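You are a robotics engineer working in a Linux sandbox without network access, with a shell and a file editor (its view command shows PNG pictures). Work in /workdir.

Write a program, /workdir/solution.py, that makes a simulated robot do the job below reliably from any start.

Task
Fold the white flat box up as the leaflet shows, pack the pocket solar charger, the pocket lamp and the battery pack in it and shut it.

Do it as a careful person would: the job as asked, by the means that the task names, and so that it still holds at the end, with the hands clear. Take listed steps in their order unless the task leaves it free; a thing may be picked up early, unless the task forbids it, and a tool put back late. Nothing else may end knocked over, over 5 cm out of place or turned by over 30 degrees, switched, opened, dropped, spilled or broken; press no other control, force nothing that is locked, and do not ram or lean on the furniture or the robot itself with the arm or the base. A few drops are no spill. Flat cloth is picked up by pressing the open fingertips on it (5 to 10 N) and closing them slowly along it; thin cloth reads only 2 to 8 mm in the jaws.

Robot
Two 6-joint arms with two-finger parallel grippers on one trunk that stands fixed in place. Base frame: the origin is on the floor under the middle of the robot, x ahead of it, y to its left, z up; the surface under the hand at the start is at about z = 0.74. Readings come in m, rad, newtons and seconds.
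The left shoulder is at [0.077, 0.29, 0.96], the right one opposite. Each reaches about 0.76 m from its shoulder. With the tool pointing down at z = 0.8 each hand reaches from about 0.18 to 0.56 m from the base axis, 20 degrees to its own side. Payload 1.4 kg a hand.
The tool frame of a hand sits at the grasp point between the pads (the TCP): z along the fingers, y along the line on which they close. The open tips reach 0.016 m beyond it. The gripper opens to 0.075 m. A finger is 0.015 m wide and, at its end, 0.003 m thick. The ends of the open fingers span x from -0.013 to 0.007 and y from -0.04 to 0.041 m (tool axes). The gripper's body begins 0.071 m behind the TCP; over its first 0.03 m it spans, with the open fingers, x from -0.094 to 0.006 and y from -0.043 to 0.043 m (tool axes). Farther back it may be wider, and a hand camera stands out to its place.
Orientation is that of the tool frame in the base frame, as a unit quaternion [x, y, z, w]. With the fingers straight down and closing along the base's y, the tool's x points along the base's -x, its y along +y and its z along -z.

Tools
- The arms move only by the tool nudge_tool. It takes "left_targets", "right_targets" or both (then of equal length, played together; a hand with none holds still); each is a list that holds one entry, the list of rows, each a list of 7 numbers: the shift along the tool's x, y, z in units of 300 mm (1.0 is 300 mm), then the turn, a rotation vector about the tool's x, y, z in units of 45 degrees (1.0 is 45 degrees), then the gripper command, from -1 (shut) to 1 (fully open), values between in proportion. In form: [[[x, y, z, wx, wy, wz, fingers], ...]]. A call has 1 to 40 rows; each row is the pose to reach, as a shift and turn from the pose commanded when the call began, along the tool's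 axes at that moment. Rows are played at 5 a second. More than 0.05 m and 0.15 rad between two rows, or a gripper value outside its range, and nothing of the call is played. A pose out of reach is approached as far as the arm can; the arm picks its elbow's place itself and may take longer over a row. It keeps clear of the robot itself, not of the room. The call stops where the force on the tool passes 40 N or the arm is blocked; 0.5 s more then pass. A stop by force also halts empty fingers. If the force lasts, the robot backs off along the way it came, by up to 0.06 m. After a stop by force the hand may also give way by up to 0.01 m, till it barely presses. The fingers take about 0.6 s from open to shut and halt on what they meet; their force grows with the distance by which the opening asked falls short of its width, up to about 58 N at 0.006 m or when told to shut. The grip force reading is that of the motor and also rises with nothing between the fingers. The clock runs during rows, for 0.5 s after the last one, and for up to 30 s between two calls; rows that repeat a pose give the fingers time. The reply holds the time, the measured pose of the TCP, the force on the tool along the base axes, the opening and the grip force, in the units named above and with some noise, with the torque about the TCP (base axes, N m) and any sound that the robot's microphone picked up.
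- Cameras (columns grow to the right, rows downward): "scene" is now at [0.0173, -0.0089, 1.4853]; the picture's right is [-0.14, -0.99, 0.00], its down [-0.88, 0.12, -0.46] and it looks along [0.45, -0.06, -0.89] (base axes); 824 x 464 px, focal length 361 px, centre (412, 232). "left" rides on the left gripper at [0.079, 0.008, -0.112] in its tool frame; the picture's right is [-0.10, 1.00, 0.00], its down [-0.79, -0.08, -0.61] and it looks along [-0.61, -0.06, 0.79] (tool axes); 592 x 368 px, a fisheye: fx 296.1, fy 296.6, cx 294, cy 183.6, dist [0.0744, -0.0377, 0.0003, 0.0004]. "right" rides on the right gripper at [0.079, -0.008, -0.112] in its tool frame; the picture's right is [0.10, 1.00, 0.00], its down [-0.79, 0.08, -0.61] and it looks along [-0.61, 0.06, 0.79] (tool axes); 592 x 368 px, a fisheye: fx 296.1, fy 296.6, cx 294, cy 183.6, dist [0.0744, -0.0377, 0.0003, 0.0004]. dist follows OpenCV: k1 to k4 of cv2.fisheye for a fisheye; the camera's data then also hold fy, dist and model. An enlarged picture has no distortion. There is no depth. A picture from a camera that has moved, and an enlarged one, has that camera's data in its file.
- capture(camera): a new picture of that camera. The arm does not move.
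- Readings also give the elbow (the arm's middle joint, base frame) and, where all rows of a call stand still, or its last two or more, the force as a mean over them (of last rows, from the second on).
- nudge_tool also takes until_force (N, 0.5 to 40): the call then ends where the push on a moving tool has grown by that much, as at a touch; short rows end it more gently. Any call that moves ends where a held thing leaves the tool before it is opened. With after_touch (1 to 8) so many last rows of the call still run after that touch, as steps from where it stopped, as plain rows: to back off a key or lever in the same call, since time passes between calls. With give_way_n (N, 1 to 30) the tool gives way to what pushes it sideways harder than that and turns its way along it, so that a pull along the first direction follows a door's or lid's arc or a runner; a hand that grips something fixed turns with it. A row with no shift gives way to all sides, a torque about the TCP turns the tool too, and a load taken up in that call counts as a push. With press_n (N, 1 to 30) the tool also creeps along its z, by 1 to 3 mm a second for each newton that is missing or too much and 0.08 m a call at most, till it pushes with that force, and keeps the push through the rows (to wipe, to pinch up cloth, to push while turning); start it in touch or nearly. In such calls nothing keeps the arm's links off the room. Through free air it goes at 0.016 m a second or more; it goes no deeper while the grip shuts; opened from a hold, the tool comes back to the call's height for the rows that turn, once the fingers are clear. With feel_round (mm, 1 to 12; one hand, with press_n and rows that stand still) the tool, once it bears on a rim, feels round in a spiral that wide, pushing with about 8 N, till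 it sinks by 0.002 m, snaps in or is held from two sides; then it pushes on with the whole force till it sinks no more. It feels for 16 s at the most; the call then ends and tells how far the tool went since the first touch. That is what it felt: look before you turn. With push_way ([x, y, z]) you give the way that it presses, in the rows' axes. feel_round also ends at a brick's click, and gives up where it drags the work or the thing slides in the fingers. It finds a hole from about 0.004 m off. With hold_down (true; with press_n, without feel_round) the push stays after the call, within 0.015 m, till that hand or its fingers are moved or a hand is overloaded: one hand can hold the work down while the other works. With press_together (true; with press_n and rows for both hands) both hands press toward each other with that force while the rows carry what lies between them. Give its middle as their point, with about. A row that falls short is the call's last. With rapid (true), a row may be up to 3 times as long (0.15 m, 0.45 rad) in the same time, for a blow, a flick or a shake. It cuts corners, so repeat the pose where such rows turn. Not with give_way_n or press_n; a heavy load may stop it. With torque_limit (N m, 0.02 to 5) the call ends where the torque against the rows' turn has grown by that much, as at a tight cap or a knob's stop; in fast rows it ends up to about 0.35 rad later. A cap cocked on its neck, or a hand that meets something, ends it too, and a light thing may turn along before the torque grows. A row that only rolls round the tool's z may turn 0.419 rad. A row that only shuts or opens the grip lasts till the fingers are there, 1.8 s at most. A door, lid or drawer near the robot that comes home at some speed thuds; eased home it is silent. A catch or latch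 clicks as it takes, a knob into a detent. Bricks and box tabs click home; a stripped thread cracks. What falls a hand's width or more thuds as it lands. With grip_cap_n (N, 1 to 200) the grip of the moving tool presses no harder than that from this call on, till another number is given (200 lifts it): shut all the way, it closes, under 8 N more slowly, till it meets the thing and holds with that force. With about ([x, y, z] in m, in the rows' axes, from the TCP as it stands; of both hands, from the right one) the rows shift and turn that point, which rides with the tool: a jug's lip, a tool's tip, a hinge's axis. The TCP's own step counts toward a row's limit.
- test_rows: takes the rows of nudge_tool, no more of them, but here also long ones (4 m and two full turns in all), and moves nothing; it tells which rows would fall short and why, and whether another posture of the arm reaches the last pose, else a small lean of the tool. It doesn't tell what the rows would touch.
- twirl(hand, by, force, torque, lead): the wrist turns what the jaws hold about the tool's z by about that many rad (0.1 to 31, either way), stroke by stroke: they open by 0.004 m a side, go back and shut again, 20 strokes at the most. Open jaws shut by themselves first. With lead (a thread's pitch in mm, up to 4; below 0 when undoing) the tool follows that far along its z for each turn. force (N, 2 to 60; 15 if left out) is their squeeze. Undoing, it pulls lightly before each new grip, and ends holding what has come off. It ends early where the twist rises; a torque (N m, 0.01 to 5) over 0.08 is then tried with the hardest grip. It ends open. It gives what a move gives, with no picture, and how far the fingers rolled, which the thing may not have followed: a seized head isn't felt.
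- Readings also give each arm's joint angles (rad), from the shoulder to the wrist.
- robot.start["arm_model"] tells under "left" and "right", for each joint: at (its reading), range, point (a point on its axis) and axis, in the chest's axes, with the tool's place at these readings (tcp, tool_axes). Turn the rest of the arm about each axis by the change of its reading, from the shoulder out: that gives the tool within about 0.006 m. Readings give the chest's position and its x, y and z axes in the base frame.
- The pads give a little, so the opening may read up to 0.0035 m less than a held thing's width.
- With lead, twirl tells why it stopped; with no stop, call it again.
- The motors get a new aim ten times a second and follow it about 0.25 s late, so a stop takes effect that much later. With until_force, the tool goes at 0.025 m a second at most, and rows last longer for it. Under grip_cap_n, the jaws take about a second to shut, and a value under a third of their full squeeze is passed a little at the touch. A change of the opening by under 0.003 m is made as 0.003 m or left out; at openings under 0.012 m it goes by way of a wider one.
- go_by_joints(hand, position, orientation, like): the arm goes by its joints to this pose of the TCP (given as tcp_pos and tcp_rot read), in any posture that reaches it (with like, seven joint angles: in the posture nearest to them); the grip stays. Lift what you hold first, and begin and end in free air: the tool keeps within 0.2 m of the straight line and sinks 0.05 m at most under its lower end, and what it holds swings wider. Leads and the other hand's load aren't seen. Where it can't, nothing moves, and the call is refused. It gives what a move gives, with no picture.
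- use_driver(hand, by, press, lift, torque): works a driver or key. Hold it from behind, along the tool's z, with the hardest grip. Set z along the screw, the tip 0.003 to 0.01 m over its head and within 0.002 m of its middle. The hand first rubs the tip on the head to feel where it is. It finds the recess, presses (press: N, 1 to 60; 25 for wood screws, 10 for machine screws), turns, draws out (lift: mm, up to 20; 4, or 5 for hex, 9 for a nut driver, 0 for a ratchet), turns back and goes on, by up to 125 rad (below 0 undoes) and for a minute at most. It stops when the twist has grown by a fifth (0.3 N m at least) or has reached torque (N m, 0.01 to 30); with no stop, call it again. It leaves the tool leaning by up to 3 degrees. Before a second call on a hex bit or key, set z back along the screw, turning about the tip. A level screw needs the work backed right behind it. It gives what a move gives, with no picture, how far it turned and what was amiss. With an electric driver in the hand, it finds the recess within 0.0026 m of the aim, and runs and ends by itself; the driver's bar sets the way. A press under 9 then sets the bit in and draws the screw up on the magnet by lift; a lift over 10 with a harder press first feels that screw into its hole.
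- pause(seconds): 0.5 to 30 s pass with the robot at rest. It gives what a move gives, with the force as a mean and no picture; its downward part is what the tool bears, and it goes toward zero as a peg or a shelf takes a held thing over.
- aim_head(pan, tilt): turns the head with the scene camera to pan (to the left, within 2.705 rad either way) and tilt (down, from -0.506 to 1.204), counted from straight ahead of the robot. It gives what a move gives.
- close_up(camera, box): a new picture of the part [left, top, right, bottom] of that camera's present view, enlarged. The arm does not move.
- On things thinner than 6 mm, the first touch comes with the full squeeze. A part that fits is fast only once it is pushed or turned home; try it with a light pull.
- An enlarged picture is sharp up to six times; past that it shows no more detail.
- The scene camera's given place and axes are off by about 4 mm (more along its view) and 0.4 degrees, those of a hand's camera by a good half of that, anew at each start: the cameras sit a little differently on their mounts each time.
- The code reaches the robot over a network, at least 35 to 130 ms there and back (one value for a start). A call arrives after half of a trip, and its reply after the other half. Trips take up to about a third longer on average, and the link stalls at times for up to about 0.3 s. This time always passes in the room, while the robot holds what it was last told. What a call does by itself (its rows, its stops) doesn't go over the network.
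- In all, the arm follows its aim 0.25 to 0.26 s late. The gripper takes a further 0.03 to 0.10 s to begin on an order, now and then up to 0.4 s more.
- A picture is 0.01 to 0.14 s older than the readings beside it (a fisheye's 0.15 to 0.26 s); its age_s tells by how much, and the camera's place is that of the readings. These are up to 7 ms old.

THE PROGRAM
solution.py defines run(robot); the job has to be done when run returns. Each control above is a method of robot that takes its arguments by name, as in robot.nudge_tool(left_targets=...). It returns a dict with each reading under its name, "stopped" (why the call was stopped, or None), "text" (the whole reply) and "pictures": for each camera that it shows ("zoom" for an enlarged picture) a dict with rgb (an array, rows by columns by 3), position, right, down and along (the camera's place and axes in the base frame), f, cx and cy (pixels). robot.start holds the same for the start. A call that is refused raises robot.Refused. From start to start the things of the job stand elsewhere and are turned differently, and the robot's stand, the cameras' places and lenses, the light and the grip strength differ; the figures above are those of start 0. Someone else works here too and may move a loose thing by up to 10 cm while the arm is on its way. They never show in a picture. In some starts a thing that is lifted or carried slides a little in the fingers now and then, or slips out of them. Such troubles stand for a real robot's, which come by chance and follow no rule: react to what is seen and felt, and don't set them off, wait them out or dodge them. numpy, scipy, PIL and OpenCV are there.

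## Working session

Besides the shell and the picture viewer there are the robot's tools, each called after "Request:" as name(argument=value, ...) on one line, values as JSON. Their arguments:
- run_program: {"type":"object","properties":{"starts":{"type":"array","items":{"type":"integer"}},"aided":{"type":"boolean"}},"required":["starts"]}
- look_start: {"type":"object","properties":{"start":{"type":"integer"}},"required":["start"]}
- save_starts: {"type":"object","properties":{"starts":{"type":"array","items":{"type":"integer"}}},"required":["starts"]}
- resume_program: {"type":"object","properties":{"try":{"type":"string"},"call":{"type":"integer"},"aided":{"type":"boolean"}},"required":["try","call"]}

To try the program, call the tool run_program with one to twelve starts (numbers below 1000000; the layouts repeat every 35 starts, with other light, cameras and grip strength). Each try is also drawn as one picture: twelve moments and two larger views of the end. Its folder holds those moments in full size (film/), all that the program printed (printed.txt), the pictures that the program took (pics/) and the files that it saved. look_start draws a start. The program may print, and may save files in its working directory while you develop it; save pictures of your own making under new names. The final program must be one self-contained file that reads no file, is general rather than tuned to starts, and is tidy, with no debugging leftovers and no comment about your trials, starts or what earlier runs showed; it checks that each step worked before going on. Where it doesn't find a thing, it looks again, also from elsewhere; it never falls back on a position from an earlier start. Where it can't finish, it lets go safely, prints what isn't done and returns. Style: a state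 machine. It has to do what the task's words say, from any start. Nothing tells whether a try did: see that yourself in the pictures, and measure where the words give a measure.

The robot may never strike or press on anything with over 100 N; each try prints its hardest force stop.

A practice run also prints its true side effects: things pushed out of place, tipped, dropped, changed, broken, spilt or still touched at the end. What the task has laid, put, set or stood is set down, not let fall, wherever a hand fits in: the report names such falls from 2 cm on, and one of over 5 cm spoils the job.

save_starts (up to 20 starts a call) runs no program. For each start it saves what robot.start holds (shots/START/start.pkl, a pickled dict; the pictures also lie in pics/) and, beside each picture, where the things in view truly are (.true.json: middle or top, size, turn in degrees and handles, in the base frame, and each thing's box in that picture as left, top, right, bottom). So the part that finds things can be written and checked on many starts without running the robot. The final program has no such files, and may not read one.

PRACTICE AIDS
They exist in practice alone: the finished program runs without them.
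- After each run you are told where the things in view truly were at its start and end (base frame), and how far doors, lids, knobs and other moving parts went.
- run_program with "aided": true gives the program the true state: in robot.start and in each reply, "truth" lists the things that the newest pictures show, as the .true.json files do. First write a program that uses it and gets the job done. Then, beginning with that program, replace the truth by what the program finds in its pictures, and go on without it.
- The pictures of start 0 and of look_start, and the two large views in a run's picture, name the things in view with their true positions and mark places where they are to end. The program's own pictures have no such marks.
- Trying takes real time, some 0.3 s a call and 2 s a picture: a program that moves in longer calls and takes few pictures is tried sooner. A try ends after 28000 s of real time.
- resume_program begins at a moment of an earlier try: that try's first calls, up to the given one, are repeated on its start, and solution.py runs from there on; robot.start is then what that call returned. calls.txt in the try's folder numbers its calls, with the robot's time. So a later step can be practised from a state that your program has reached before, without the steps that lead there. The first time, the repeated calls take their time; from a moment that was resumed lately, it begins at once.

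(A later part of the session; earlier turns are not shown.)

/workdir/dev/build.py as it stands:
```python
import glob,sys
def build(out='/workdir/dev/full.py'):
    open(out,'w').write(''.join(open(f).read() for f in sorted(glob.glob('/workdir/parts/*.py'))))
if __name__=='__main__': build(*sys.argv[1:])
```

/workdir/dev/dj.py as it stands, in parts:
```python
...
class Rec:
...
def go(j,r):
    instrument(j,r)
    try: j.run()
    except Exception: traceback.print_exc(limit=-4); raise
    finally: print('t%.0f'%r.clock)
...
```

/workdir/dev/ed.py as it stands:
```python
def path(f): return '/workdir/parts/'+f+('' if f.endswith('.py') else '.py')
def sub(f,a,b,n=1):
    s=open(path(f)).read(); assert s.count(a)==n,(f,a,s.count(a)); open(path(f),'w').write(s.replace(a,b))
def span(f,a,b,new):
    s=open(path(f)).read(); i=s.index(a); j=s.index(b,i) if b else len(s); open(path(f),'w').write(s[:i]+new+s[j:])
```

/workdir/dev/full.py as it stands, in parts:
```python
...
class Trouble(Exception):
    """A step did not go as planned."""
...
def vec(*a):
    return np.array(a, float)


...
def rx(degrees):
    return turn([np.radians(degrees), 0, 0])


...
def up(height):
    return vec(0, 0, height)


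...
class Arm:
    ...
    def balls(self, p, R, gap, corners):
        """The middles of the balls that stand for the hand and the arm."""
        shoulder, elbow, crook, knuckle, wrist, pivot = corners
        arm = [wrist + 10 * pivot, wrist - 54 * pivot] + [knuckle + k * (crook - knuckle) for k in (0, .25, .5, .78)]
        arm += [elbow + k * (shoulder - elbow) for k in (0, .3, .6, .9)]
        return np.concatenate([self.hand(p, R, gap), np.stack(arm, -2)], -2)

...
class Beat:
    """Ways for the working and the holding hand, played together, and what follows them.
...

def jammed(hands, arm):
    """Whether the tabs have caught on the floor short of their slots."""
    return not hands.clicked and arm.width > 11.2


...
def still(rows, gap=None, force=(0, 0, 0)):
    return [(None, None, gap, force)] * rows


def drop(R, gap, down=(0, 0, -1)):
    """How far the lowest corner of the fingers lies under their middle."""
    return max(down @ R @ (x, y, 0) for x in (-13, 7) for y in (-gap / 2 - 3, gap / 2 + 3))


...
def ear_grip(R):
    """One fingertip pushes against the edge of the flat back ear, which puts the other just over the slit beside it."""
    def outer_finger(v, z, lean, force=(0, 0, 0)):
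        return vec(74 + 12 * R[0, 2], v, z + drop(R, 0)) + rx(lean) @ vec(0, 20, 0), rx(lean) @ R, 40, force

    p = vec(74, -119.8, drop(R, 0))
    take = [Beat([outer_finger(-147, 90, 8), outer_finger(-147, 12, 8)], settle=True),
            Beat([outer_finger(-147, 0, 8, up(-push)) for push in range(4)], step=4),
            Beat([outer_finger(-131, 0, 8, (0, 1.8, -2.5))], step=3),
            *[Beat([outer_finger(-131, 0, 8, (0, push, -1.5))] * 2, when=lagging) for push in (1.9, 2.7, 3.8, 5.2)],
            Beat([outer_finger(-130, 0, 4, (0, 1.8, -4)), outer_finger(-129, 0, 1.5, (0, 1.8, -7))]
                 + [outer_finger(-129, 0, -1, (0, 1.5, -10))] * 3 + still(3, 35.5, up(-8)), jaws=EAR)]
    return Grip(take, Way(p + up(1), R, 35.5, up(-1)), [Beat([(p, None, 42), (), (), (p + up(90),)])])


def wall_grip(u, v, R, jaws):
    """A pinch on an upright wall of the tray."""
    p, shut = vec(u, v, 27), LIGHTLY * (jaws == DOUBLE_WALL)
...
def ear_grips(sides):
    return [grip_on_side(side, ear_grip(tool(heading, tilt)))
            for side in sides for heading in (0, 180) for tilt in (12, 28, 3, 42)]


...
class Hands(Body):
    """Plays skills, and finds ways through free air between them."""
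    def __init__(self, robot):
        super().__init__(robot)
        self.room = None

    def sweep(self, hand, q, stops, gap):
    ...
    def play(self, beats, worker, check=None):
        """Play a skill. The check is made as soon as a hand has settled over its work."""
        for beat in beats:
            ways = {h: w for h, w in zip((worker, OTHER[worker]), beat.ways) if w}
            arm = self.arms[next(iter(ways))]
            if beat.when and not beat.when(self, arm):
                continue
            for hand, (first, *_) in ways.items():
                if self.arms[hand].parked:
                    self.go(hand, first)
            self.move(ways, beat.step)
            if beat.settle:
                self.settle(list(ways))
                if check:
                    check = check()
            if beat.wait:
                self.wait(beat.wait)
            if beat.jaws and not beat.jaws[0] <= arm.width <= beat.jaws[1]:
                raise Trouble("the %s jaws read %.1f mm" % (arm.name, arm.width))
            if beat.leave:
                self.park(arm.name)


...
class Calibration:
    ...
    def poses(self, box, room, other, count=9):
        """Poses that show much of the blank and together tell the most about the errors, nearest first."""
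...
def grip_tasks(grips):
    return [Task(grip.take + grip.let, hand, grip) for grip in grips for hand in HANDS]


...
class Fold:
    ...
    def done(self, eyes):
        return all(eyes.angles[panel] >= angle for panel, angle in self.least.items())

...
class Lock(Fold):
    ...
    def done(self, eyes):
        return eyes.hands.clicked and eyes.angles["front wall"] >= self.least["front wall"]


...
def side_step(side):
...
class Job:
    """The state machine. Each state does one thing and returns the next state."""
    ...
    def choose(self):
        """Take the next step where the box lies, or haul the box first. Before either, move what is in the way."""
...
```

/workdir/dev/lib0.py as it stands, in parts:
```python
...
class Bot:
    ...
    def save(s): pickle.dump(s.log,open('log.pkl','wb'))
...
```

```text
truly, at the start (base frame, m): white flat box middle [0.478, -0.049, 0.741], turned -173.0 degrees; pocket solar charger middle [0.361, 0.15, 0.748], turned -160.0 degrees; white flat box inside top [0.478, -0.051, 0.743], turned -173.0 degrees; pocket lamp middle [0.463, 0.147, 0.749], turned -131.0 degrees; battery pack middle [0.576, 0.12, 0.749], turned 7.0 degrees; white flat box right front ear middle [0.35, 0.017, 0.741], turned to -0.0 degrees (shut 90.0, open 0.0); white flat box inner wall middle [0.462, 0.081, 0.741], turned to -0.0 degrees (shut 90.0, open 0.0); white flat box wall top middle [0.465, 0.055, 0.741], turned to -0.0 degrees (shut 90.0, open 0.0); white flat box front wall middle [0.468, 0.03, 0.741], turned to -0.0 degrees (shut 90.0, open 0.0); white flat box right side middle [0.36, -0.064, 0.741], turned to 0.0 degrees (shut 90.0, open 0.0); white flat box right back ear middle [0.37, -0.142, 0.741], turned to 0.0 degrees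 (shut 90.0, open 0.0); white flat box right lid wing middle [0.39, -0.217, 0.741], turned to 0.0 degrees (shut 90.0, open 0.0); white flat box back wall middle [0.488, -0.128, 0.741], turned to -0.0 degrees (shut 90.0, open 0.0); white flat box left front ear middle [0.586, 0.047, 0.741], turned to -0.0 degrees (shut 90.0, open 0.0); white flat box lid middle [0.497, -0.201, 0.741], turned to -0.0 degrees (shut 90.0, open 0.0); white flat box left side middle [0.596, -0.034, 0.741], turned to 0.0 degrees (shut 90.0, open 0.0)
truly, at the end (base frame, m): white flat box middle [0.394, -0.057, 0.741], turned -157.0 degrees; white flat box inside top [0.395, -0.059, 0.743], turned -157.0 degrees; pocket lamp middle [0.401, -0.059, 0.752], turned -157.0 degrees; white flat box right back ear middle [0.349, -0.134, 0.764], turned to 89.4 degrees (shut 90.0, open 0.0); white flat box right lid wing middle [0.31, -0.097, 0.77], turned to 87.5 degrees (shut 90.0, open 0.0); white flat box right side middle [0.305, -0.095, 0.764], turned to 89.2 degrees (shut 90.0, open 0.0); white flat box back wall middle [0.417, -0.11, 0.764], turned to 87.8 degrees (shut 90.0, open 0.0); box leaflet middle [0.683, -0.507, 0.873], turned -88.0 degrees
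truly, parts that move: white flat box right front ear turns from 90 (shut) to 0 (open) degrees: -0 at the start, -14.9 to 151 on the way, 89.6 at the end; white flat box inner wall turns from 90 (shut) to 0 (open) degrees: -0 at the start, -0 to 109.1 on the way, 89.9 at the end; white flat box wall top turns from 90 (shut) to 0 (open) degrees: -0 at the start, -0 to 98.4 on the way, 89.2 at the end; white flat box front wall turns from 90 (shut) to 0 (open) degrees: -0 at the start, -0 to 91.3 on the way, 89.3 at the end; white flat box right side turns from 90 (shut) to 0 (open) degrees: 0 at the start, -1.8 to 141.6 on the way, 89.2 at the end; white flat box right back ear turns from 90 (shut) to 0 (open) degrees: 0 at the start, -14.9 to 151.3 on the way, 89.4 at the end; white flat box right lid wing turns from 90 (shut) to 0 (open) degrees: 0 at the start, 0 to 100.9 on the way, 87.5 at the end; white flat box back wall turns from 90 (shut) to 0 (open) degrees: -0 at the start, -5.1 to 90.6 on the way, 87.8 at the end
While in 'haul': the right jaws read 35.4 mm.
While in 'fold': the left jaws read 0.0 mm.
The box is folded, packed and shut.

start 288: the program ran to its end; ended at 1123 s after 528 calls; force stops 0; side effects: none; picture: runs/188_start288/film.png
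truly, at the start (base frame, m): white flat box middle [0.376, -0.032, 0.741], turned -157.0 degrees; pocket solar charger middle [0.495, 0.146, 0.748], turned 69.0 degrees; white flat box inside top [0.376, -0.033, 0.743], turned -157.0 degrees; pocket lamp middle [0.345, 0.189, 0.749], turned 14.0 degrees; battery pack middle [0.622, 0.161, 0.749], turned -71.0 degrees; white flat box right back ear middle [0.298, -0.151, 0.741], turned to 0.0 degrees (shut 90.0, open 0.0); white flat box right side middle [0.266, -0.079, 0.741], turned to 0.0 degrees (shut 90.0, open 0.0); white flat box back wall middle [0.407, -0.105, 0.741], turned to -0.0 degrees (shut 90.0, open 0.0); white flat box right lid wing middle [0.338, -0.218, 0.741], turned to 0.0 degrees (shut 90.0, open 0.0); white flat box lid middle [0.437, -0.173, 0.741], turned to -0.0 degrees (shut 90.0, open 0.0); white flat box right front ear middle [0.234, -0.004, 0.741], turned to -0.0 degrees (shut 90.0, open 0.0); white flat box front wall middle [0.344, 0.041, 0.741], turned to -0.0 degrees (shut 90.0, open 0.0); white flat box inner wall middle [0.324, 0.088, 0.741], turned to -0.0 degrees (shut 90.0, open 0.0); white flat box wall top middle [0.334, 0.065, 0.741], turned to -0.0 degrees (shut 90.0, open 0.0); white flat box lid flap middle [0.464, -0.237, 0.741], turned to 0.0 degrees (shut 90.0, open 0.0); white flat box left front ear middle [0.453, 0.09, 0.741], turned to -0.0 degrees (shut 90.0, open 0.0)
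truly, at the end (base frame, m): white flat box middle [0.363, -0.078, 0.741], turned -168.0 degrees; white flat box inside top [0.364, -0.08, 0.743], turned -168.0 degrees; battery pack middle [0.419, -0.072, 0.752], turned -168.0 degrees; red plug middle [0.277, -0.732, 0.746], turned 0.0 degrees; yellow plug middle [0.337, -0.727, 0.746], turned 0.0 degrees; white flat box right back ear middle [0.304, -0.145, 0.764], turned to 89.4 degrees (shut 90.0, open 0.0); green plug middle [0.307, -0.797, 0.746], turned 0.0 degrees; white flat box back wall middle [0.375, -0.134, 0.764], turned to 87.2 degrees (shut 90.0, open 0.0); white flat box right lid wing middle [0.273, -0.101, 0.77], turned to 87.5 degrees (shut 90.0, open 0.0); box leaflet middle [0.642, -0.437, 0.873], turned -90.0 degrees; white flat box right side middle [0.268, -0.097, 0.764], turned to 89.1 degrees (shut 90.0, open 0.0); white flat box lid middle [0.365, -0.085, 0.786], turned to 92.8 degrees (shut 90.0, open 0.0); white flat box left back ear middle [0.444, -0.116, 0.764], turned to 89.3 degrees (shut 90.0, open 0.0)
truly, parts that move: white flat box right back ear turns from 90 (shut) to 0 (open) degrees: 0 at the start, -21 to 151.2 on the way, 89.4 at the end; white flat box right side turns from 90 (shut) to 0 (open) degrees: 0 at the start, -0.6 to 143.7 on the way, 89.1 at the end; white flat box back wall turns from 90 (shut) to 0 (open) degrees: -0 at the start, -3.9 to 90.6 on the way, 87.2 at the end; white flat box right lid wing turns from 90 (shut) to 0 (open) degrees: 0 at the start, 0 to 104.1 on the way, 87.5 at the end; white flat box lid turns from 90 (shut) to 0 (open) degrees: -0 at the start, -5.3 to 92.8 on the way, 92.8 at the end; white flat box right front ear turns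 from 90 (shut) to 0 (open) degrees: -0 at the start, -21 to 152.5 on the way, 89.6 at the end; white flat box front wall turns from 90 (shut) to 0 (open) degrees: -0 at the start, -0 to 91.1 on the way, 89.3 at the end; white flat box inner wall turns from 90 (shut) to 0 (open) degrees: -0 at the start, -0 to 100.9 on the way, 89.7 at the end
While in 'shift': the battery pack seems to have been moved.
While in 'haul': the right jaws read 35.2 mm.
While in 'haul': the right jaws read 35.1 mm.
While in 'haul': the right jaws read 35.2 mm.
While in 'haul': the right jaws read 35.2 mm.
The box is folded, packed and shut.

start 291: the program ran to its end; ended at 1027 s after 491 calls; force stops 1, the hardest at 40 N; side effects: none; picture: runs/188_start291/film.png
truly, at the start (base frame, m): white flat box middle [0.45, -0.14, 0.741], turned -107.0 degrees; pocket solar charger middle [0.302, 0.071, 0.748], turned 0.0 degrees; white flat box inside top [0.451, -0.14, 0.743], turned -107.0 degrees; pocket lamp middle [0.407, 0.087, 0.749], turned -65.0 degrees; battery pack middle [0.617, 0.023, 0.749], turned -21.0 degrees; white flat box inner wall middle [0.325, -0.102, 0.741], turned to -0.0 degrees (shut 90.0, open 0.0); white flat box wall top middle [0.349, -0.109, 0.741], turned to -0.0 degrees (shut 90.0, open 0.0); white flat box front wall middle [0.374, -0.117, 0.741], turned to -0.0 degrees (shut 90.0, open 0.0); white flat box right front ear middle [0.337, -0.23, 0.741], turned to -0.0 degrees (shut 90.0, open 0.0); white flat box left front ear middle [0.406, -0.002, 0.741], turned to -0.0 degrees (shut 90.0, open 0.0); white flat box right side middle [0.415, -0.254, 0.741], turned to 0.0 degrees (shut 90.0, open 0.0); white flat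 box left side middle [0.484, -0.026, 0.741], turned to 0.0 degrees (shut 90.0, open 0.0); white flat box back wall middle [0.526, -0.163, 0.741], turned to -0.0 degrees (shut 90.0, open 0.0); white flat box right back ear middle [0.49, -0.276, 0.741], turned to 0.0 degrees (shut 90.0, open 0.0); white flat box left back ear middle [0.56, -0.049, 0.741], turned to 0.0 degrees (shut 90.0, open 0.0); white flat box lid middle [0.596, -0.184, 0.741], turned to -0.0 degrees (shut 90.0, open 0.0)
truly, at the end (base frame, m): white flat box middle [0.454, -0.062, 0.741], turned -14.0 degrees; pocket solar charger middle [0.506, -0.067, 0.751], turned -13.0 degrees; white flat box inside top [0.455, -0.06, 0.743], turned -14.0 degrees; pocket lamp middle [0.452, -0.057, 0.752], turned -14.0 degrees; battery pack middle [0.403, -0.045, 0.752], turned -14.0 degrees; box leaflet middle [0.573, -0.566, 0.873], turned -77.0 degrees; red plug middle [0.277, -0.832, 0.746], turned 0.0 degrees; white flat box left front ear middle [0.375, -0.097, 0.764], turned to 89.6 degrees (shut 90.0, open 0.0); white flat box wall top middle [0.441, -0.114, 0.786], turned to 91.7 degrees (shut 90.0, open 0.0); white flat box front wall middle [0.44, -0.117, 0.764], turned to 89.4 degrees (shut 90.0, open 0.0); white flat box inner wall middle [0.442, -0.11, 0.764], turned to 87.3 degrees (shut 90.0, open 0.0); white flat box lid flap middle [0.443, -0.106, 0.765], turned to 85.3 degrees (shut 90.0, open 0.0)
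truly, parts that move: white flat box inner wall turns from 90 (shut) to 0 (open) degrees: -0 at the start, -0 to 108.5 on the way, 87.3 at the end; white flat box wall top turns from 90 (shut) to 0 (open) degrees: -0 at the start, -0 to 97.9 on the way, 91.7 at the end; white flat box front wall turns from 90 (shut) to 0 (open) degrees: -0 at the start, -0 to 91.8 on the way, 89.4 at the end; white flat box right front ear turns from 90 (shut) to 0 (open) degrees: -0 at the start, -21.5 to 151.6 on the way, 89.6 at the end; white flat box left front ear turns from 90 (shut) to 0 (open) degrees: -0 at the start, -19.8 to 150.6 on the way, 89.6 at the end; white flat box right side turns from 90 (shut) to 0 (open) degrees: 0 at the start, 0 to 143.8 on the way, 89.5 at the end; white flat box left side turns from 90 (shut) to 0 (open) degrees: 0 at the start, -0.3 to 143.3 on the way, 89.5 at the end; white flat box back wall turns from 90 (shut) to 0 (open) degrees: -0 at the start, -3.4 to 90.6 on the way, 87.6 at the end
The box is folded, packed and shut.

start 299: the program ran to its end; ended at 1028 s after 491 calls; force stops 0; side effects: none; picture: runs/188_start299/film.png
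truly, at the start (base frame, m): white flat box middle [0.328, -0.109, 0.741], turned -80.0 degrees; pocket solar charger middle [0.268, 0.148, 0.748], turned -6.0 degrees; white flat box inside top [0.33, -0.108, 0.743], turned -80.0 degrees; pocket lamp middle [0.346, 0.199, 0.749], turned -90.0 degrees; battery pack middle [0.451, 0.167, 0.749], turned -110.0 degrees; white flat box front wall middle [0.25, -0.122, 0.741], turned to -0.0 degrees (shut 90.0, open 0.0); white flat box wall top middle [0.224, -0.126, 0.741], turned to -0.0 degrees (shut 90.0, open 0.0); white flat box back wall middle [0.406, -0.095, 0.741], turned to -0.0 degrees (shut 90.0, open 0.0); white flat box right side middle [0.348, -0.226, 0.741], turned to 0.0 degrees (shut 90.0, open 0.0); white flat box inner wall middle [0.199, -0.13, 0.741], turned to -0.0 degrees (shut 90.0, open 0.0); white flat box right front ear middle [0.267, -0.24, 0.741], turned to -0.0 degrees (shut 90.0, open 0.0); white flat box left side middle [0.308, 0.009, 0.741], turned to 0.0 degrees (shut 90.0, open 0.0); white flat box right back ear middle [0.426, -0.213, 0.741], turned to 0.0 degrees (shut 90.0, open 0.0); white flat box left front ear middle [0.227, -0.005, 0.741], turned to -0.0 degrees (shut 90.0, open 0.0); white flat box left back ear middle [0.386, 0.022, 0.741], turned to 0.0 degrees (shut 90.0, open 0.0); white flat box lid middle [0.479, -0.083, 0.741], turned to -0.0 degrees (shut 90.0, open 0.0)
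truly, at the end (base frame, m): white flat box middle [0.395, 0.003, 0.741], turned 5.0 degrees; pocket solar charger middle [0.445, 0.012, 0.751], turned 5.0 degrees; white flat box inside top [0.394, 0.005, 0.743], turned 5.0 degrees; pocket lamp middle [0.39, 0.006, 0.752], turned -175.0 degrees; box leaflet middle [0.545, -0.482, 0.873], turned -81.0 degrees; yellow plug middle [0.287, -0.727, 0.746], turned 0.0 degrees; red plug middle [0.227, -0.732, 0.746], turned 0.0 degrees; green plug middle [0.257, -0.797, 0.746], turned 0.0 degrees
truly, parts that move: white flat box front wall turns from 90 (shut) to 0 (open) degrees: -0 at the start, -0 to 90.8 on the way, 89.3 at the end; white flat box wall top turns from 90 (shut) to 0 (open) degrees: -0 at the start, -0 to 98.4 on the way, 90.8 at the end; white flat box back wall turns from 90 (shut) to 0 (open) degrees: -0 at the start, -4.3 to 90.6 on the way, 87.2 at the end; white flat box right side turns from 90 (shut) to 0 (open) degrees: 0 at the start, -0.2 to 144.9 on the way, 89.8 at the end; white flat box inner wall turns from 90 (shut) to 0 (open) degrees: -0 at the start, -0 to 109.4 on the way, 88.3 at the end; white flat box right front ear turns from 90 (shut) to 0 (open) degrees: -0 at the start, -24.3 to 151.4 on the way, 89.6 at the end; white flat box left side turns from 90 (shut) to 0 (open) degrees: 0 at the start, -1.1 to 144.8 on the way, 89.3 at the end; white flat box right back ear turns from 90 (shut) to 0 (open) degrees: 0 at the start, -24.3 to 151.9 on the way, 89.2 at the end
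While in 'fold': the right jaws read 36.3 mm.
The box is folded, packed and shut.

start 301: the program ran to its end; ended at 1025 s after 479 calls; force stops 0; side effects: none; picture: runs/188_start301/film.png
truly, at the start (base frame, m): white flat box middle [0.497, -0.145, 0.741], turned -110.0 degrees; pocket solar charger middle [0.247, 0.071, 0.748], turned -17.0 degrees; white flat box inside top [0.498, -0.145, 0.743], turned -110.0 degrees; pocket lamp middle [0.399, 0.063, 0.749], turned 104.0 degrees; battery pack middle [0.492, 0.086, 0.749], turned 54.0 degrees; white flat box right front ear middle [0.379, -0.229, 0.741], turned to -0.0 degrees (shut 90.0, open 0.0); white flat box wall top middle [0.398, -0.109, 0.741], turned to -0.0 degrees (shut 90.0, open 0.0); white flat box front wall middle [0.422, -0.118, 0.741], turned to -0.0 degrees (shut 90.0, open 0.0); white flat box inner wall middle [0.374, -0.1, 0.741], turned to 0.0 degrees (shut 90.0, open 0.0); white flat box right side middle [0.456, -0.257, 0.741], turned to 0.0 degrees (shut 90.0, open 0.0); white flat box left front ear middle [0.461, -0.005, 0.741], turned to -0.0 degrees (shut 90.0, open 0.0); white flat box right back ear middle [0.53, -0.284, 0.741], turned to 0.0 degrees (shut 90.0, open 0.0); white flat box back wall middle [0.571, -0.172, 0.741], turned to 0.0 degrees (shut 90.0, open 0.0); white flat box left side middle [0.537, -0.033, 0.741], turned to 0.0 degrees (shut 90.0, open 0.0); white flat box right lid wing middle [0.606, -0.3, 0.742], turned to 0.0 degrees (shut 90.0, open 0.0); white flat box lid middle [0.641, -0.198, 0.742], turned to 0.0 degrees (shut 90.0, open 0.0)
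truly, at the end (base frame, m): white flat box middle [0.439, -0.004, 0.741], turned -177.0 degrees; white flat box inside top [0.439, -0.006, 0.743], turned -177.0 degrees; pocket lamp middle [0.447, -0.013, 0.752], turned -178.0 degrees; battery pack middle [0.495, -0.01, 0.752], turned 3.0 degrees; box leaflet middle [0.592, -0.572, 0.873], turned -89.0 degrees; red plug middle [0.277, -0.832, 0.746], turned 0.0 degrees; yellow plug middle [0.337, -0.827, 0.746], turned 0.0 degrees
truly, parts that move: white flat box right front ear turns from 90 (shut) to 0 (open) degrees: -0 at the start, -21.6 to 151.8 on the way, 89.6 at the end; white flat box wall top turns from 90 (shut) to 0 (open) degrees: -0 at the start, -0 to 98.5 on the way, 89.3 at the end; white flat box front wall turns from 90 (shut) to 0 (open) degrees: -0 at the start, -0.4 to 91.2 on the way, 89.3 at the end; white flat box inner wall turns from 90 (shut) to 0 (open) degrees: 0 at the start, 0 to 109.8 on the way, 89.8 at the end; white flat box right side turns from 90 (shut) to 0 (open) degrees: 0 at the start, 0 to 143.9 on the way, 89.1 at the end; white flat box left front ear turns from 90 (shut) to 0 (open) degrees: -0 at the start, -21.6 to 151.9 on the way, 89.6 at the end; white flat box right back ear turns from 90 (shut) to 0 (open) degrees: 0 at the start, -21.6 to 152.2 on the way, 89.5 at the end; white flat box back wall turns from 90 (shut) to 0 (open) degrees: 0 at the start, -5.2 to 90.6 on the way, 87.7 at the end
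The box is folded, packed and shut.

start 312: the program ran to its end; ended at 1027 s after 493 calls; force stops 0; side effects: none; picture: runs/188_start312/film.png
truly, at the start (base frame, m): white flat box middle [0.397, -0.235, 0.741], turned 171.0 degrees; pocket solar charger middle [0.321, 0.009, 0.748], turned 29.0 degrees; white flat box inside top [0.397, -0.237, 0.743], turned 171.0 degrees; pocket lamp middle [0.411, -0.02, 0.749], turned 153.0 degrees; battery pack middle [0.548, 0.043, 0.749], turned -35.0 degrees; white flat box right side middle [0.279, -0.217, 0.741], turned to 0.0 degrees (shut 90.0, open 0.0); white flat box right back ear middle [0.267, -0.295, 0.741], turned to 0.0 degrees (shut 90.0, open 0.0); white flat box right front ear middle [0.292, -0.136, 0.741], turned to -0.0 degrees (shut 90.0, open 0.0); white flat box back wall middle [0.385, -0.314, 0.741], turned to -0.0 degrees (shut 90.0, open 0.0); white flat box front wall middle [0.409, -0.157, 0.741], turned to -0.0 degrees (shut 90.0, open 0.0); white flat box wall top middle [0.413, -0.131, 0.741], turned to -0.0 degrees (shut 90.0, open 0.0); white flat box right lid wing middle [0.266, -0.373, 0.741], turned to 0.0 degrees (shut 90.0, open 0.0); white flat box lid middle [0.374, -0.387, 0.741], turned to -0.0 degrees (shut 90.0, open 0.0); white flat box inner wall middle [0.417, -0.106, 0.741], turned to -0.0 degrees (shut 90.0, open 0.0); white flat box left side middle [0.515, -0.253, 0.741], turned to 0.0 degrees (shut 90.0, open 0.0); white flat box left back ear middle [0.503, -0.331, 0.741], turned to 0.0 degrees (shut 90.0, open 0.0)
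truly, at the end (base frame, m): white flat box middle [0.398, -0.009, 0.741], turned -32.0 degrees; pocket solar charger middle [0.445, -0.033, 0.751], turned 148.0 degrees; white flat box inside top [0.398, -0.007, 0.743], turned -32.0 degrees; pocket lamp middle [0.392, -0.006, 0.752], turned 148.0 degrees; battery pack middle [0.351, 0.02, 0.752], turned -32.0 degrees; box leaflet middle [0.646, -0.571, 0.873], turned -93.0 degrees; red plug middle [0.327, -0.832, 0.746], turned 0.0 degrees; white flat box right front ear middle [0.427, -0.09, 0.764], turned to 89.6 degrees (shut 90.0, open 0.0)
truly, parts that move: white flat box right side turns from 90 (shut) to 0 (open) degrees: 0 at the start, -0.1 to 139.1 on the way, 89.4 at the end; white flat box right back ear turns from 90 (shut) to 0 (open) degrees: 0 at the start, -9.7 to 152.1 on the way, 90 at the end; white flat box right front ear turns from 90 (shut) to 0 (open) degrees: -0 at the start, -9.7 to 151.8 on the way, 89.6 at the end; white flat box back wall turns from 90 (shut) to 0 (open) degrees: -0 at the start, -5.2 to 90.6 on the way, 87.7 at the end; white flat box front wall turns from 90 (shut) to 0 (open) degrees: -0 at the start, -0 to 90.9 on the way, 89.3 at the end; white flat box wall top turns from 90 (shut) to 0 (open) degrees: -0 at the start, -0 to 98.8 on the way, 88.9 at the end; white flat box right lid wing turns from 90 (shut) to 0 (open) degrees: 0 at the start, 0 to 108.1 on the way, 87.5 at the end; white flat box lid turns from 90 (shut) to 0 (open) degrees: -0 at the start, -3.9 to 93.8 on the way, 93.8 at the end
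The box is folded, packed and shut.
```

```bash
cd /workdir; cp solution.py dev/solution_188.py; ls runs/188_start280 runs/188_start280/film; ls runs/188_start280/pics | head -5;  ls runs/188_start280/pics | wc -l; ls runs/188_start280/pics | tail -30 | tr '\n' ' '; tail -5 runs/188_start280/calls.txt | cut -c1-200; python3 - <<'E'
import glob,re
from PIL import Image,ImageDraw
runs=sorted(glob.glob('/workdir/runs/188_*'))
W,H=412,232
M=Image.new('RGB',(W*4,H*3))
for i,r in enumerate(runs):
    z=sorted(glob.glob(r+'/pics/*_zoom.png'))[-1]
    im=Image.open(z).convert('RGB').resize((W,H)); ImageDraw.Draw(im).text((4,4),r[-3:]+' '+z[-12:-4],fill='yellow'); M.paste(im,(i%4*W,i//4*H))
M.save('/workdir/pics/end188.png')
E
```

```text
runs/188_start280:
calls.txt
film
film.png
pics
printed.txt
solution.py

runs/188_start280/film:
00_0s.png
01_23s.png
02_73s.png
03_122s.png
04_178s.png
05_251s.png
06_394s.png
07_550s.png
08_679s.png
09_798s.png
10_986s.png
11_1107s.png
000_left.json
000_left.png
000_right.json
000_right.png
000_scene.json
180
444_zoom.json 444_zoom.png 449_right.json 449_right.png 457_zoom.json 457_zoom.png 461_zoom.json 461_zoom.png 466_right.json 466_right.png 475_zoom.json 475_zoom.png 479_zoom.json 479_zoom.png 485_zoom.json 485_zoom.png 514_zoom.json 514_zoom.png 520_zoom.json 520_zoom.png 535_zoom.json 535_zoom.png 542_zoom.json 542_zoom.png 557_zoom.json 557_zoom.png 562_zoom.json 562_zoom.png 567_zoom.json 567_zoom.png 508 1095.1 s close_up
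509 1097.8 s nudge_tool
510 1100.0 s nudge_tool
511 1106.3 s nudge_tool
512 1106.5 s close_up
```

View /workdir/pics/end188.png

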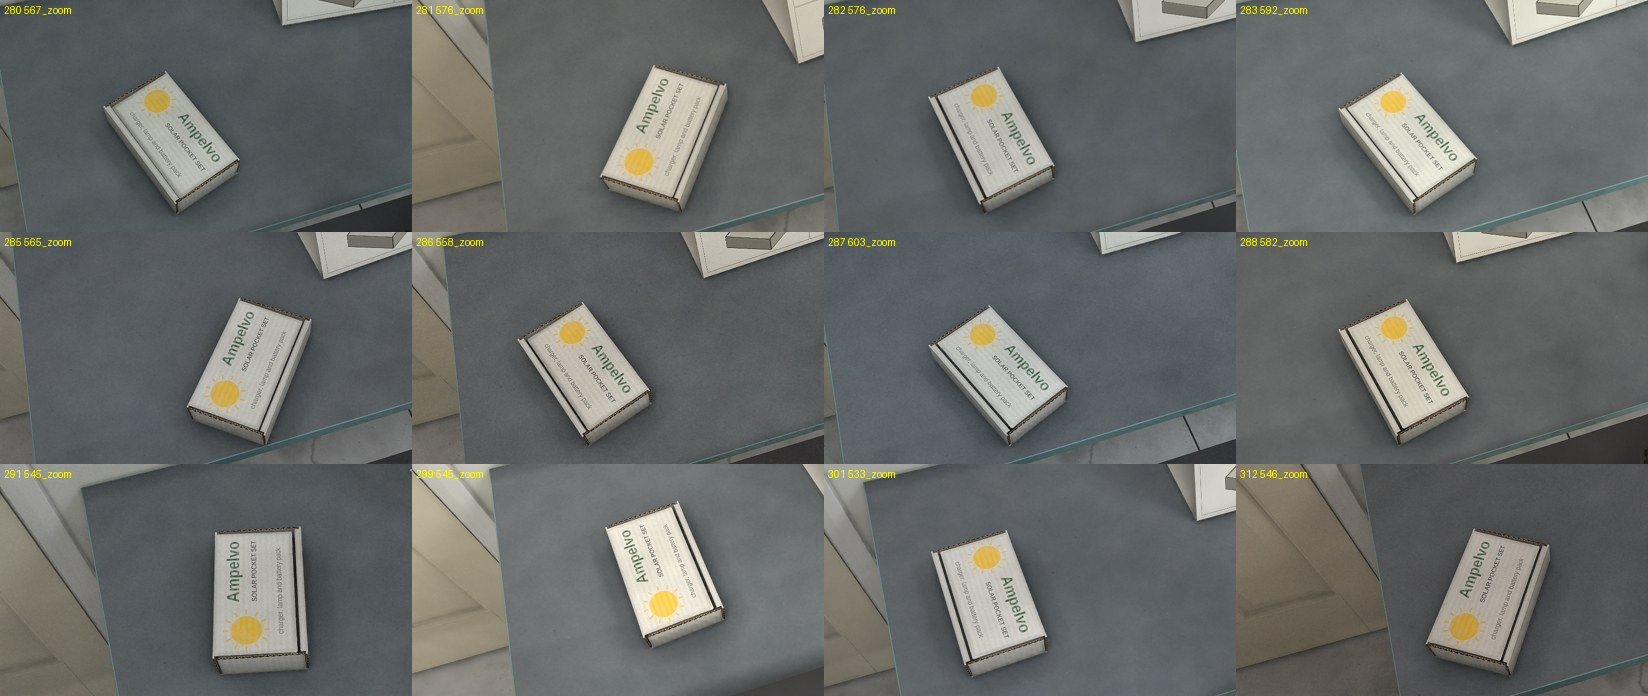

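```bash
cd /workdir; python3 - <<'E'
import glob,re
from PIL import Image,ImageDraw
runs=sorted(glob.glob('/workdir/runs/188_*'))
W,H=412,232
M=Image.new('RGB',(W*4,H*3))
for i,r in enumerate(runs):
    hand=max(int(f.split('/')[-1][:3]) for f in glob.glob(r+'/pics/*.png') if 'left' in f or 'right' in f)
    z=[f for f in sorted(glob.glob(r+'/pics/*_zoom.png')) if int(f.split('/')[-1][:3])>hand][1]
    im=Image.open(z).convert('RGB').resize((W,H)); ImageDraw.Draw(im).text((4,4),r[-3:]+' '+z[-12:-4],fill='yellow'); M.paste(im,(i%4*W,i//4*H))
M.save('/workdir/pics/tray188.png')
E
```

```text
(no output)
```

View /workdir/pics/tray188.png

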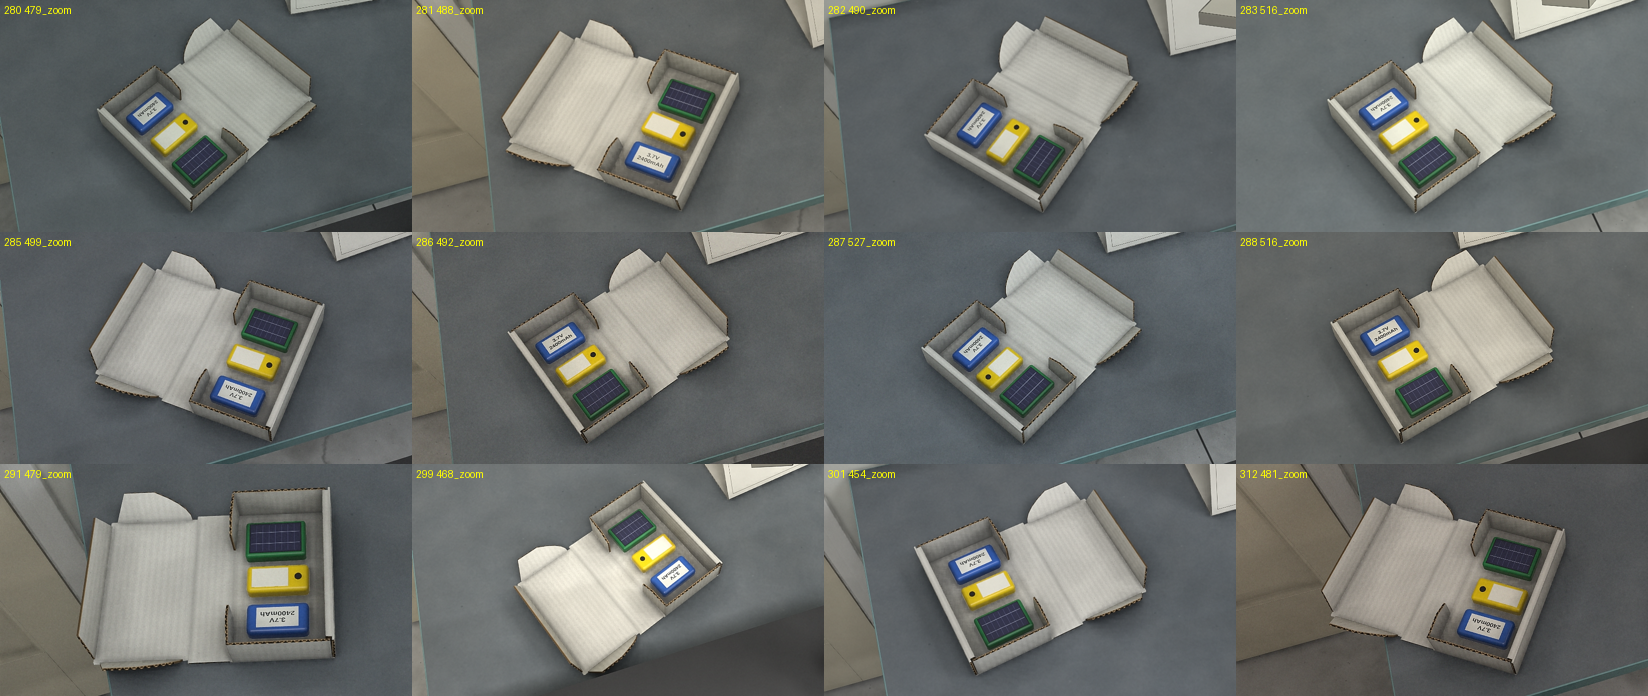

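View /workdir/start0/pics/000_scene.png

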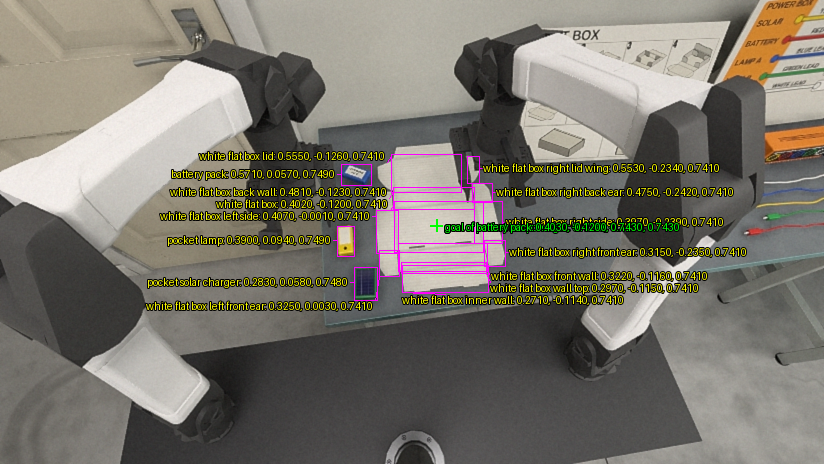

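```bash
cd /workdir; sed -n 28,76p parts/30_plan.py; cd dev; cp -r ../parts /workdir/dev/parts_188; cat > t0.py <<'E'
from ed import *
sub('20_skills','''def jammed(hands, arm):''','''def after_a_miss(hands, _):
    return hands.missed


def usually(hands, _):
    return not hands.missed


def jammed(hands, arm):''')
span('20_skills','''    """One fingertip pushes against the edge of the flat back ear''','''            Beat([outer_finger(-130, 0, 4''','''    """One fingertip pushes against the edge of the flat back ear, which puts the other just over the slit beside it.

    Aimed too high the fingertip rides over that edge, and too low it sticks to the table, so retries take turns.
    """
    def outer_finger(v, z, lean, force=(0, 0, 0)):
        return vec(74 + 12 * R[0, 2], v, z + drop(R, 0)) + rx(lean) @ vec(0, 20, 0), rx(lean) @ R, 40, force

    def slide(z, when):
        return [Beat([outer_finger(-147, z, 8, up(-push)) for push in range(4)], step=4, when=when),
                Beat([outer_finger(-131, z, 8, (0, 1.8, -2.5))], step=3, when=when)]

    p = vec(74, -119.8, drop(R, 0))
    take = [Beat([outer_finger(-147, 90, 8), outer_finger(-147, 12, 8)], settle=True),
            *slide(0, usually), *slide(-3.5, after_a_miss),
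            *[Beat(still(2, force=(0, push, -1.5)), when=lagging) for push in (1.9, 2.7, 3.8, 5.2)],
''')
sub('25_play','''        self.room = None
''','''        self.room, self.missed = None, False
''')
sub('25_play','''            if beat.jaws and not beat.jaws[0] <= arm.width <= beat.jaws[1]:
                raise Trouble("the %s jaws read %.1f mm" % (arm.name, arm.width))
''','''            if beat.jaws:
                holds = beat.jaws[0] <= arm.width <= beat.jaws[1]
                self.missed = not (holds or self.missed)
                if not holds:
                    raise Trouble("the %s jaws read %.1f mm" % (arm.name, arm.width))
''')
E
python3 t0.py; python3 build.py; cat > t3.py <<'E'
import full, solution_188 as old, numpy as np
for A,B in ((full.grip_tasks(full.ear_grips([-1,1])),old.grip_tasks(old.ear_grips([-1,1]))),(full.side_step(1).variants(True),old.side_step(1).variants(True))):
    print([(len(a.poses[0]),len(b.poses[0]),a.balls.shape==b.balls.shape and float(abs(a.balls-b.balls).max())) for a,b in zip(A,B)][::4])
E
python3 t3.py
```

```text
        self.balls = np.concatenate([solid(Arm.hand(*way[:3]), Arm.RADII[:Arm.HAND]) for way in sum(self.poses, [])])

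    def keep(self, role, way):
        for i, known in enumerate(self.poses[role]):
            if np.linalg.norm(known.p - way.p) < 14 and np.trace(known.R.T @ way.R) > 1 + 2 * cosd(7):
                if np.linalg.norm(way.force) > np.linalg.norm(known.force):
                    self.poses[role][i] = known._replace(force=way.force)
                return i
        self.poses[role].append(way)
        return len(self.poses[role]) - 1

    def gap_to(self, places, points):
        """For many places: the least room between the hands and some points."""
        return (KDTree(points).query(placed(np.atleast_2d(places), self.balls[:, :3]))[0] - self.balls[:, 3]).min(1)

    def low_balls(self, frame):
        low = self.balls[self.balls[:, 2] - self.balls[:, 3] < 26]
        return solid(frame.outer(low[:, :3]), low[:, 3])

    def ease(self, arms, room, places, least=0):
        """For many places: the degrees left to the joints' limits, or less where room is short. Rough under least."""
        ease, alive, spin = np.full(len(places), 20.0), np.arange(len(places)), spins(places)

        def tip(way):
            return spin[alive] @ way.p + places[alive] * (1, 1, 0), spin[alive] @ way.R

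        def joints(role, way):
            return arms[self.hands[role]].posture(*tip(way))[1]

        def figure(role, way):
            arm, pose = arms[self.hands[role]], tip(way)
            return arm.balls(*pose, way.gap, arm.posture(*pose)[2])

        def elbow_room(role, way):
            balls = figure(role, way)
            space = room.clearance(balls, np.linalg.norm(way.force))
            if way.force[2] < -2.5:
                space = np.minimum(space, lookup(room.inside, balls[:, :2]).min(1) - 3)
            return space / 2

        def between_arms(a, b):
            return apart(figure(0, self.poses[0][a]), figure(1, self.poses[1][b])) / 2 - 3

        everyone = [(role, way) for role in (0, 1) for way in self.poses[role]]
        for test, cases in ((joints, [case for k in range(4) for case in everyone[k::4]]), (elbow_room, everyone),
                            (between_arms, self.pairs)):
            for case in cases:
                if len(alive):
                    ease[alive] = np.minimum(ease[alive], test(*case))
[(6, 5, False), (6, 5, False), (6, 5, False), (6, 5, False), (6, 5, False), (6, 5, False), (6, 5, False), (6, 5, False)]
[(19, 18, False), (19, 18, False), (19, 18, False), (19, 18, False), (19, 18, False), (19, 18, False)]
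```

```bash
cd /workdir; cat > solution.py <<'E'
import sys; sys.path.insert(0,'/workdir/dev')
from dj import *
Hands.missed=property(lambda s:True,lambda s,v:None)
def run(robot):
    r=Rec(robot); j=Job(r); choose=j.choose
    j.choose=lambda: None if all(s.done(j.eyes) for s in j.stages[0]) or j.troubles>3 else choose()
    j.stages=j.stages[:3]
    go(j,r); robot.aim_head(pan=2.5,tilt=0)
E
python3 -c "import solution"
```

```text
(no output)
```

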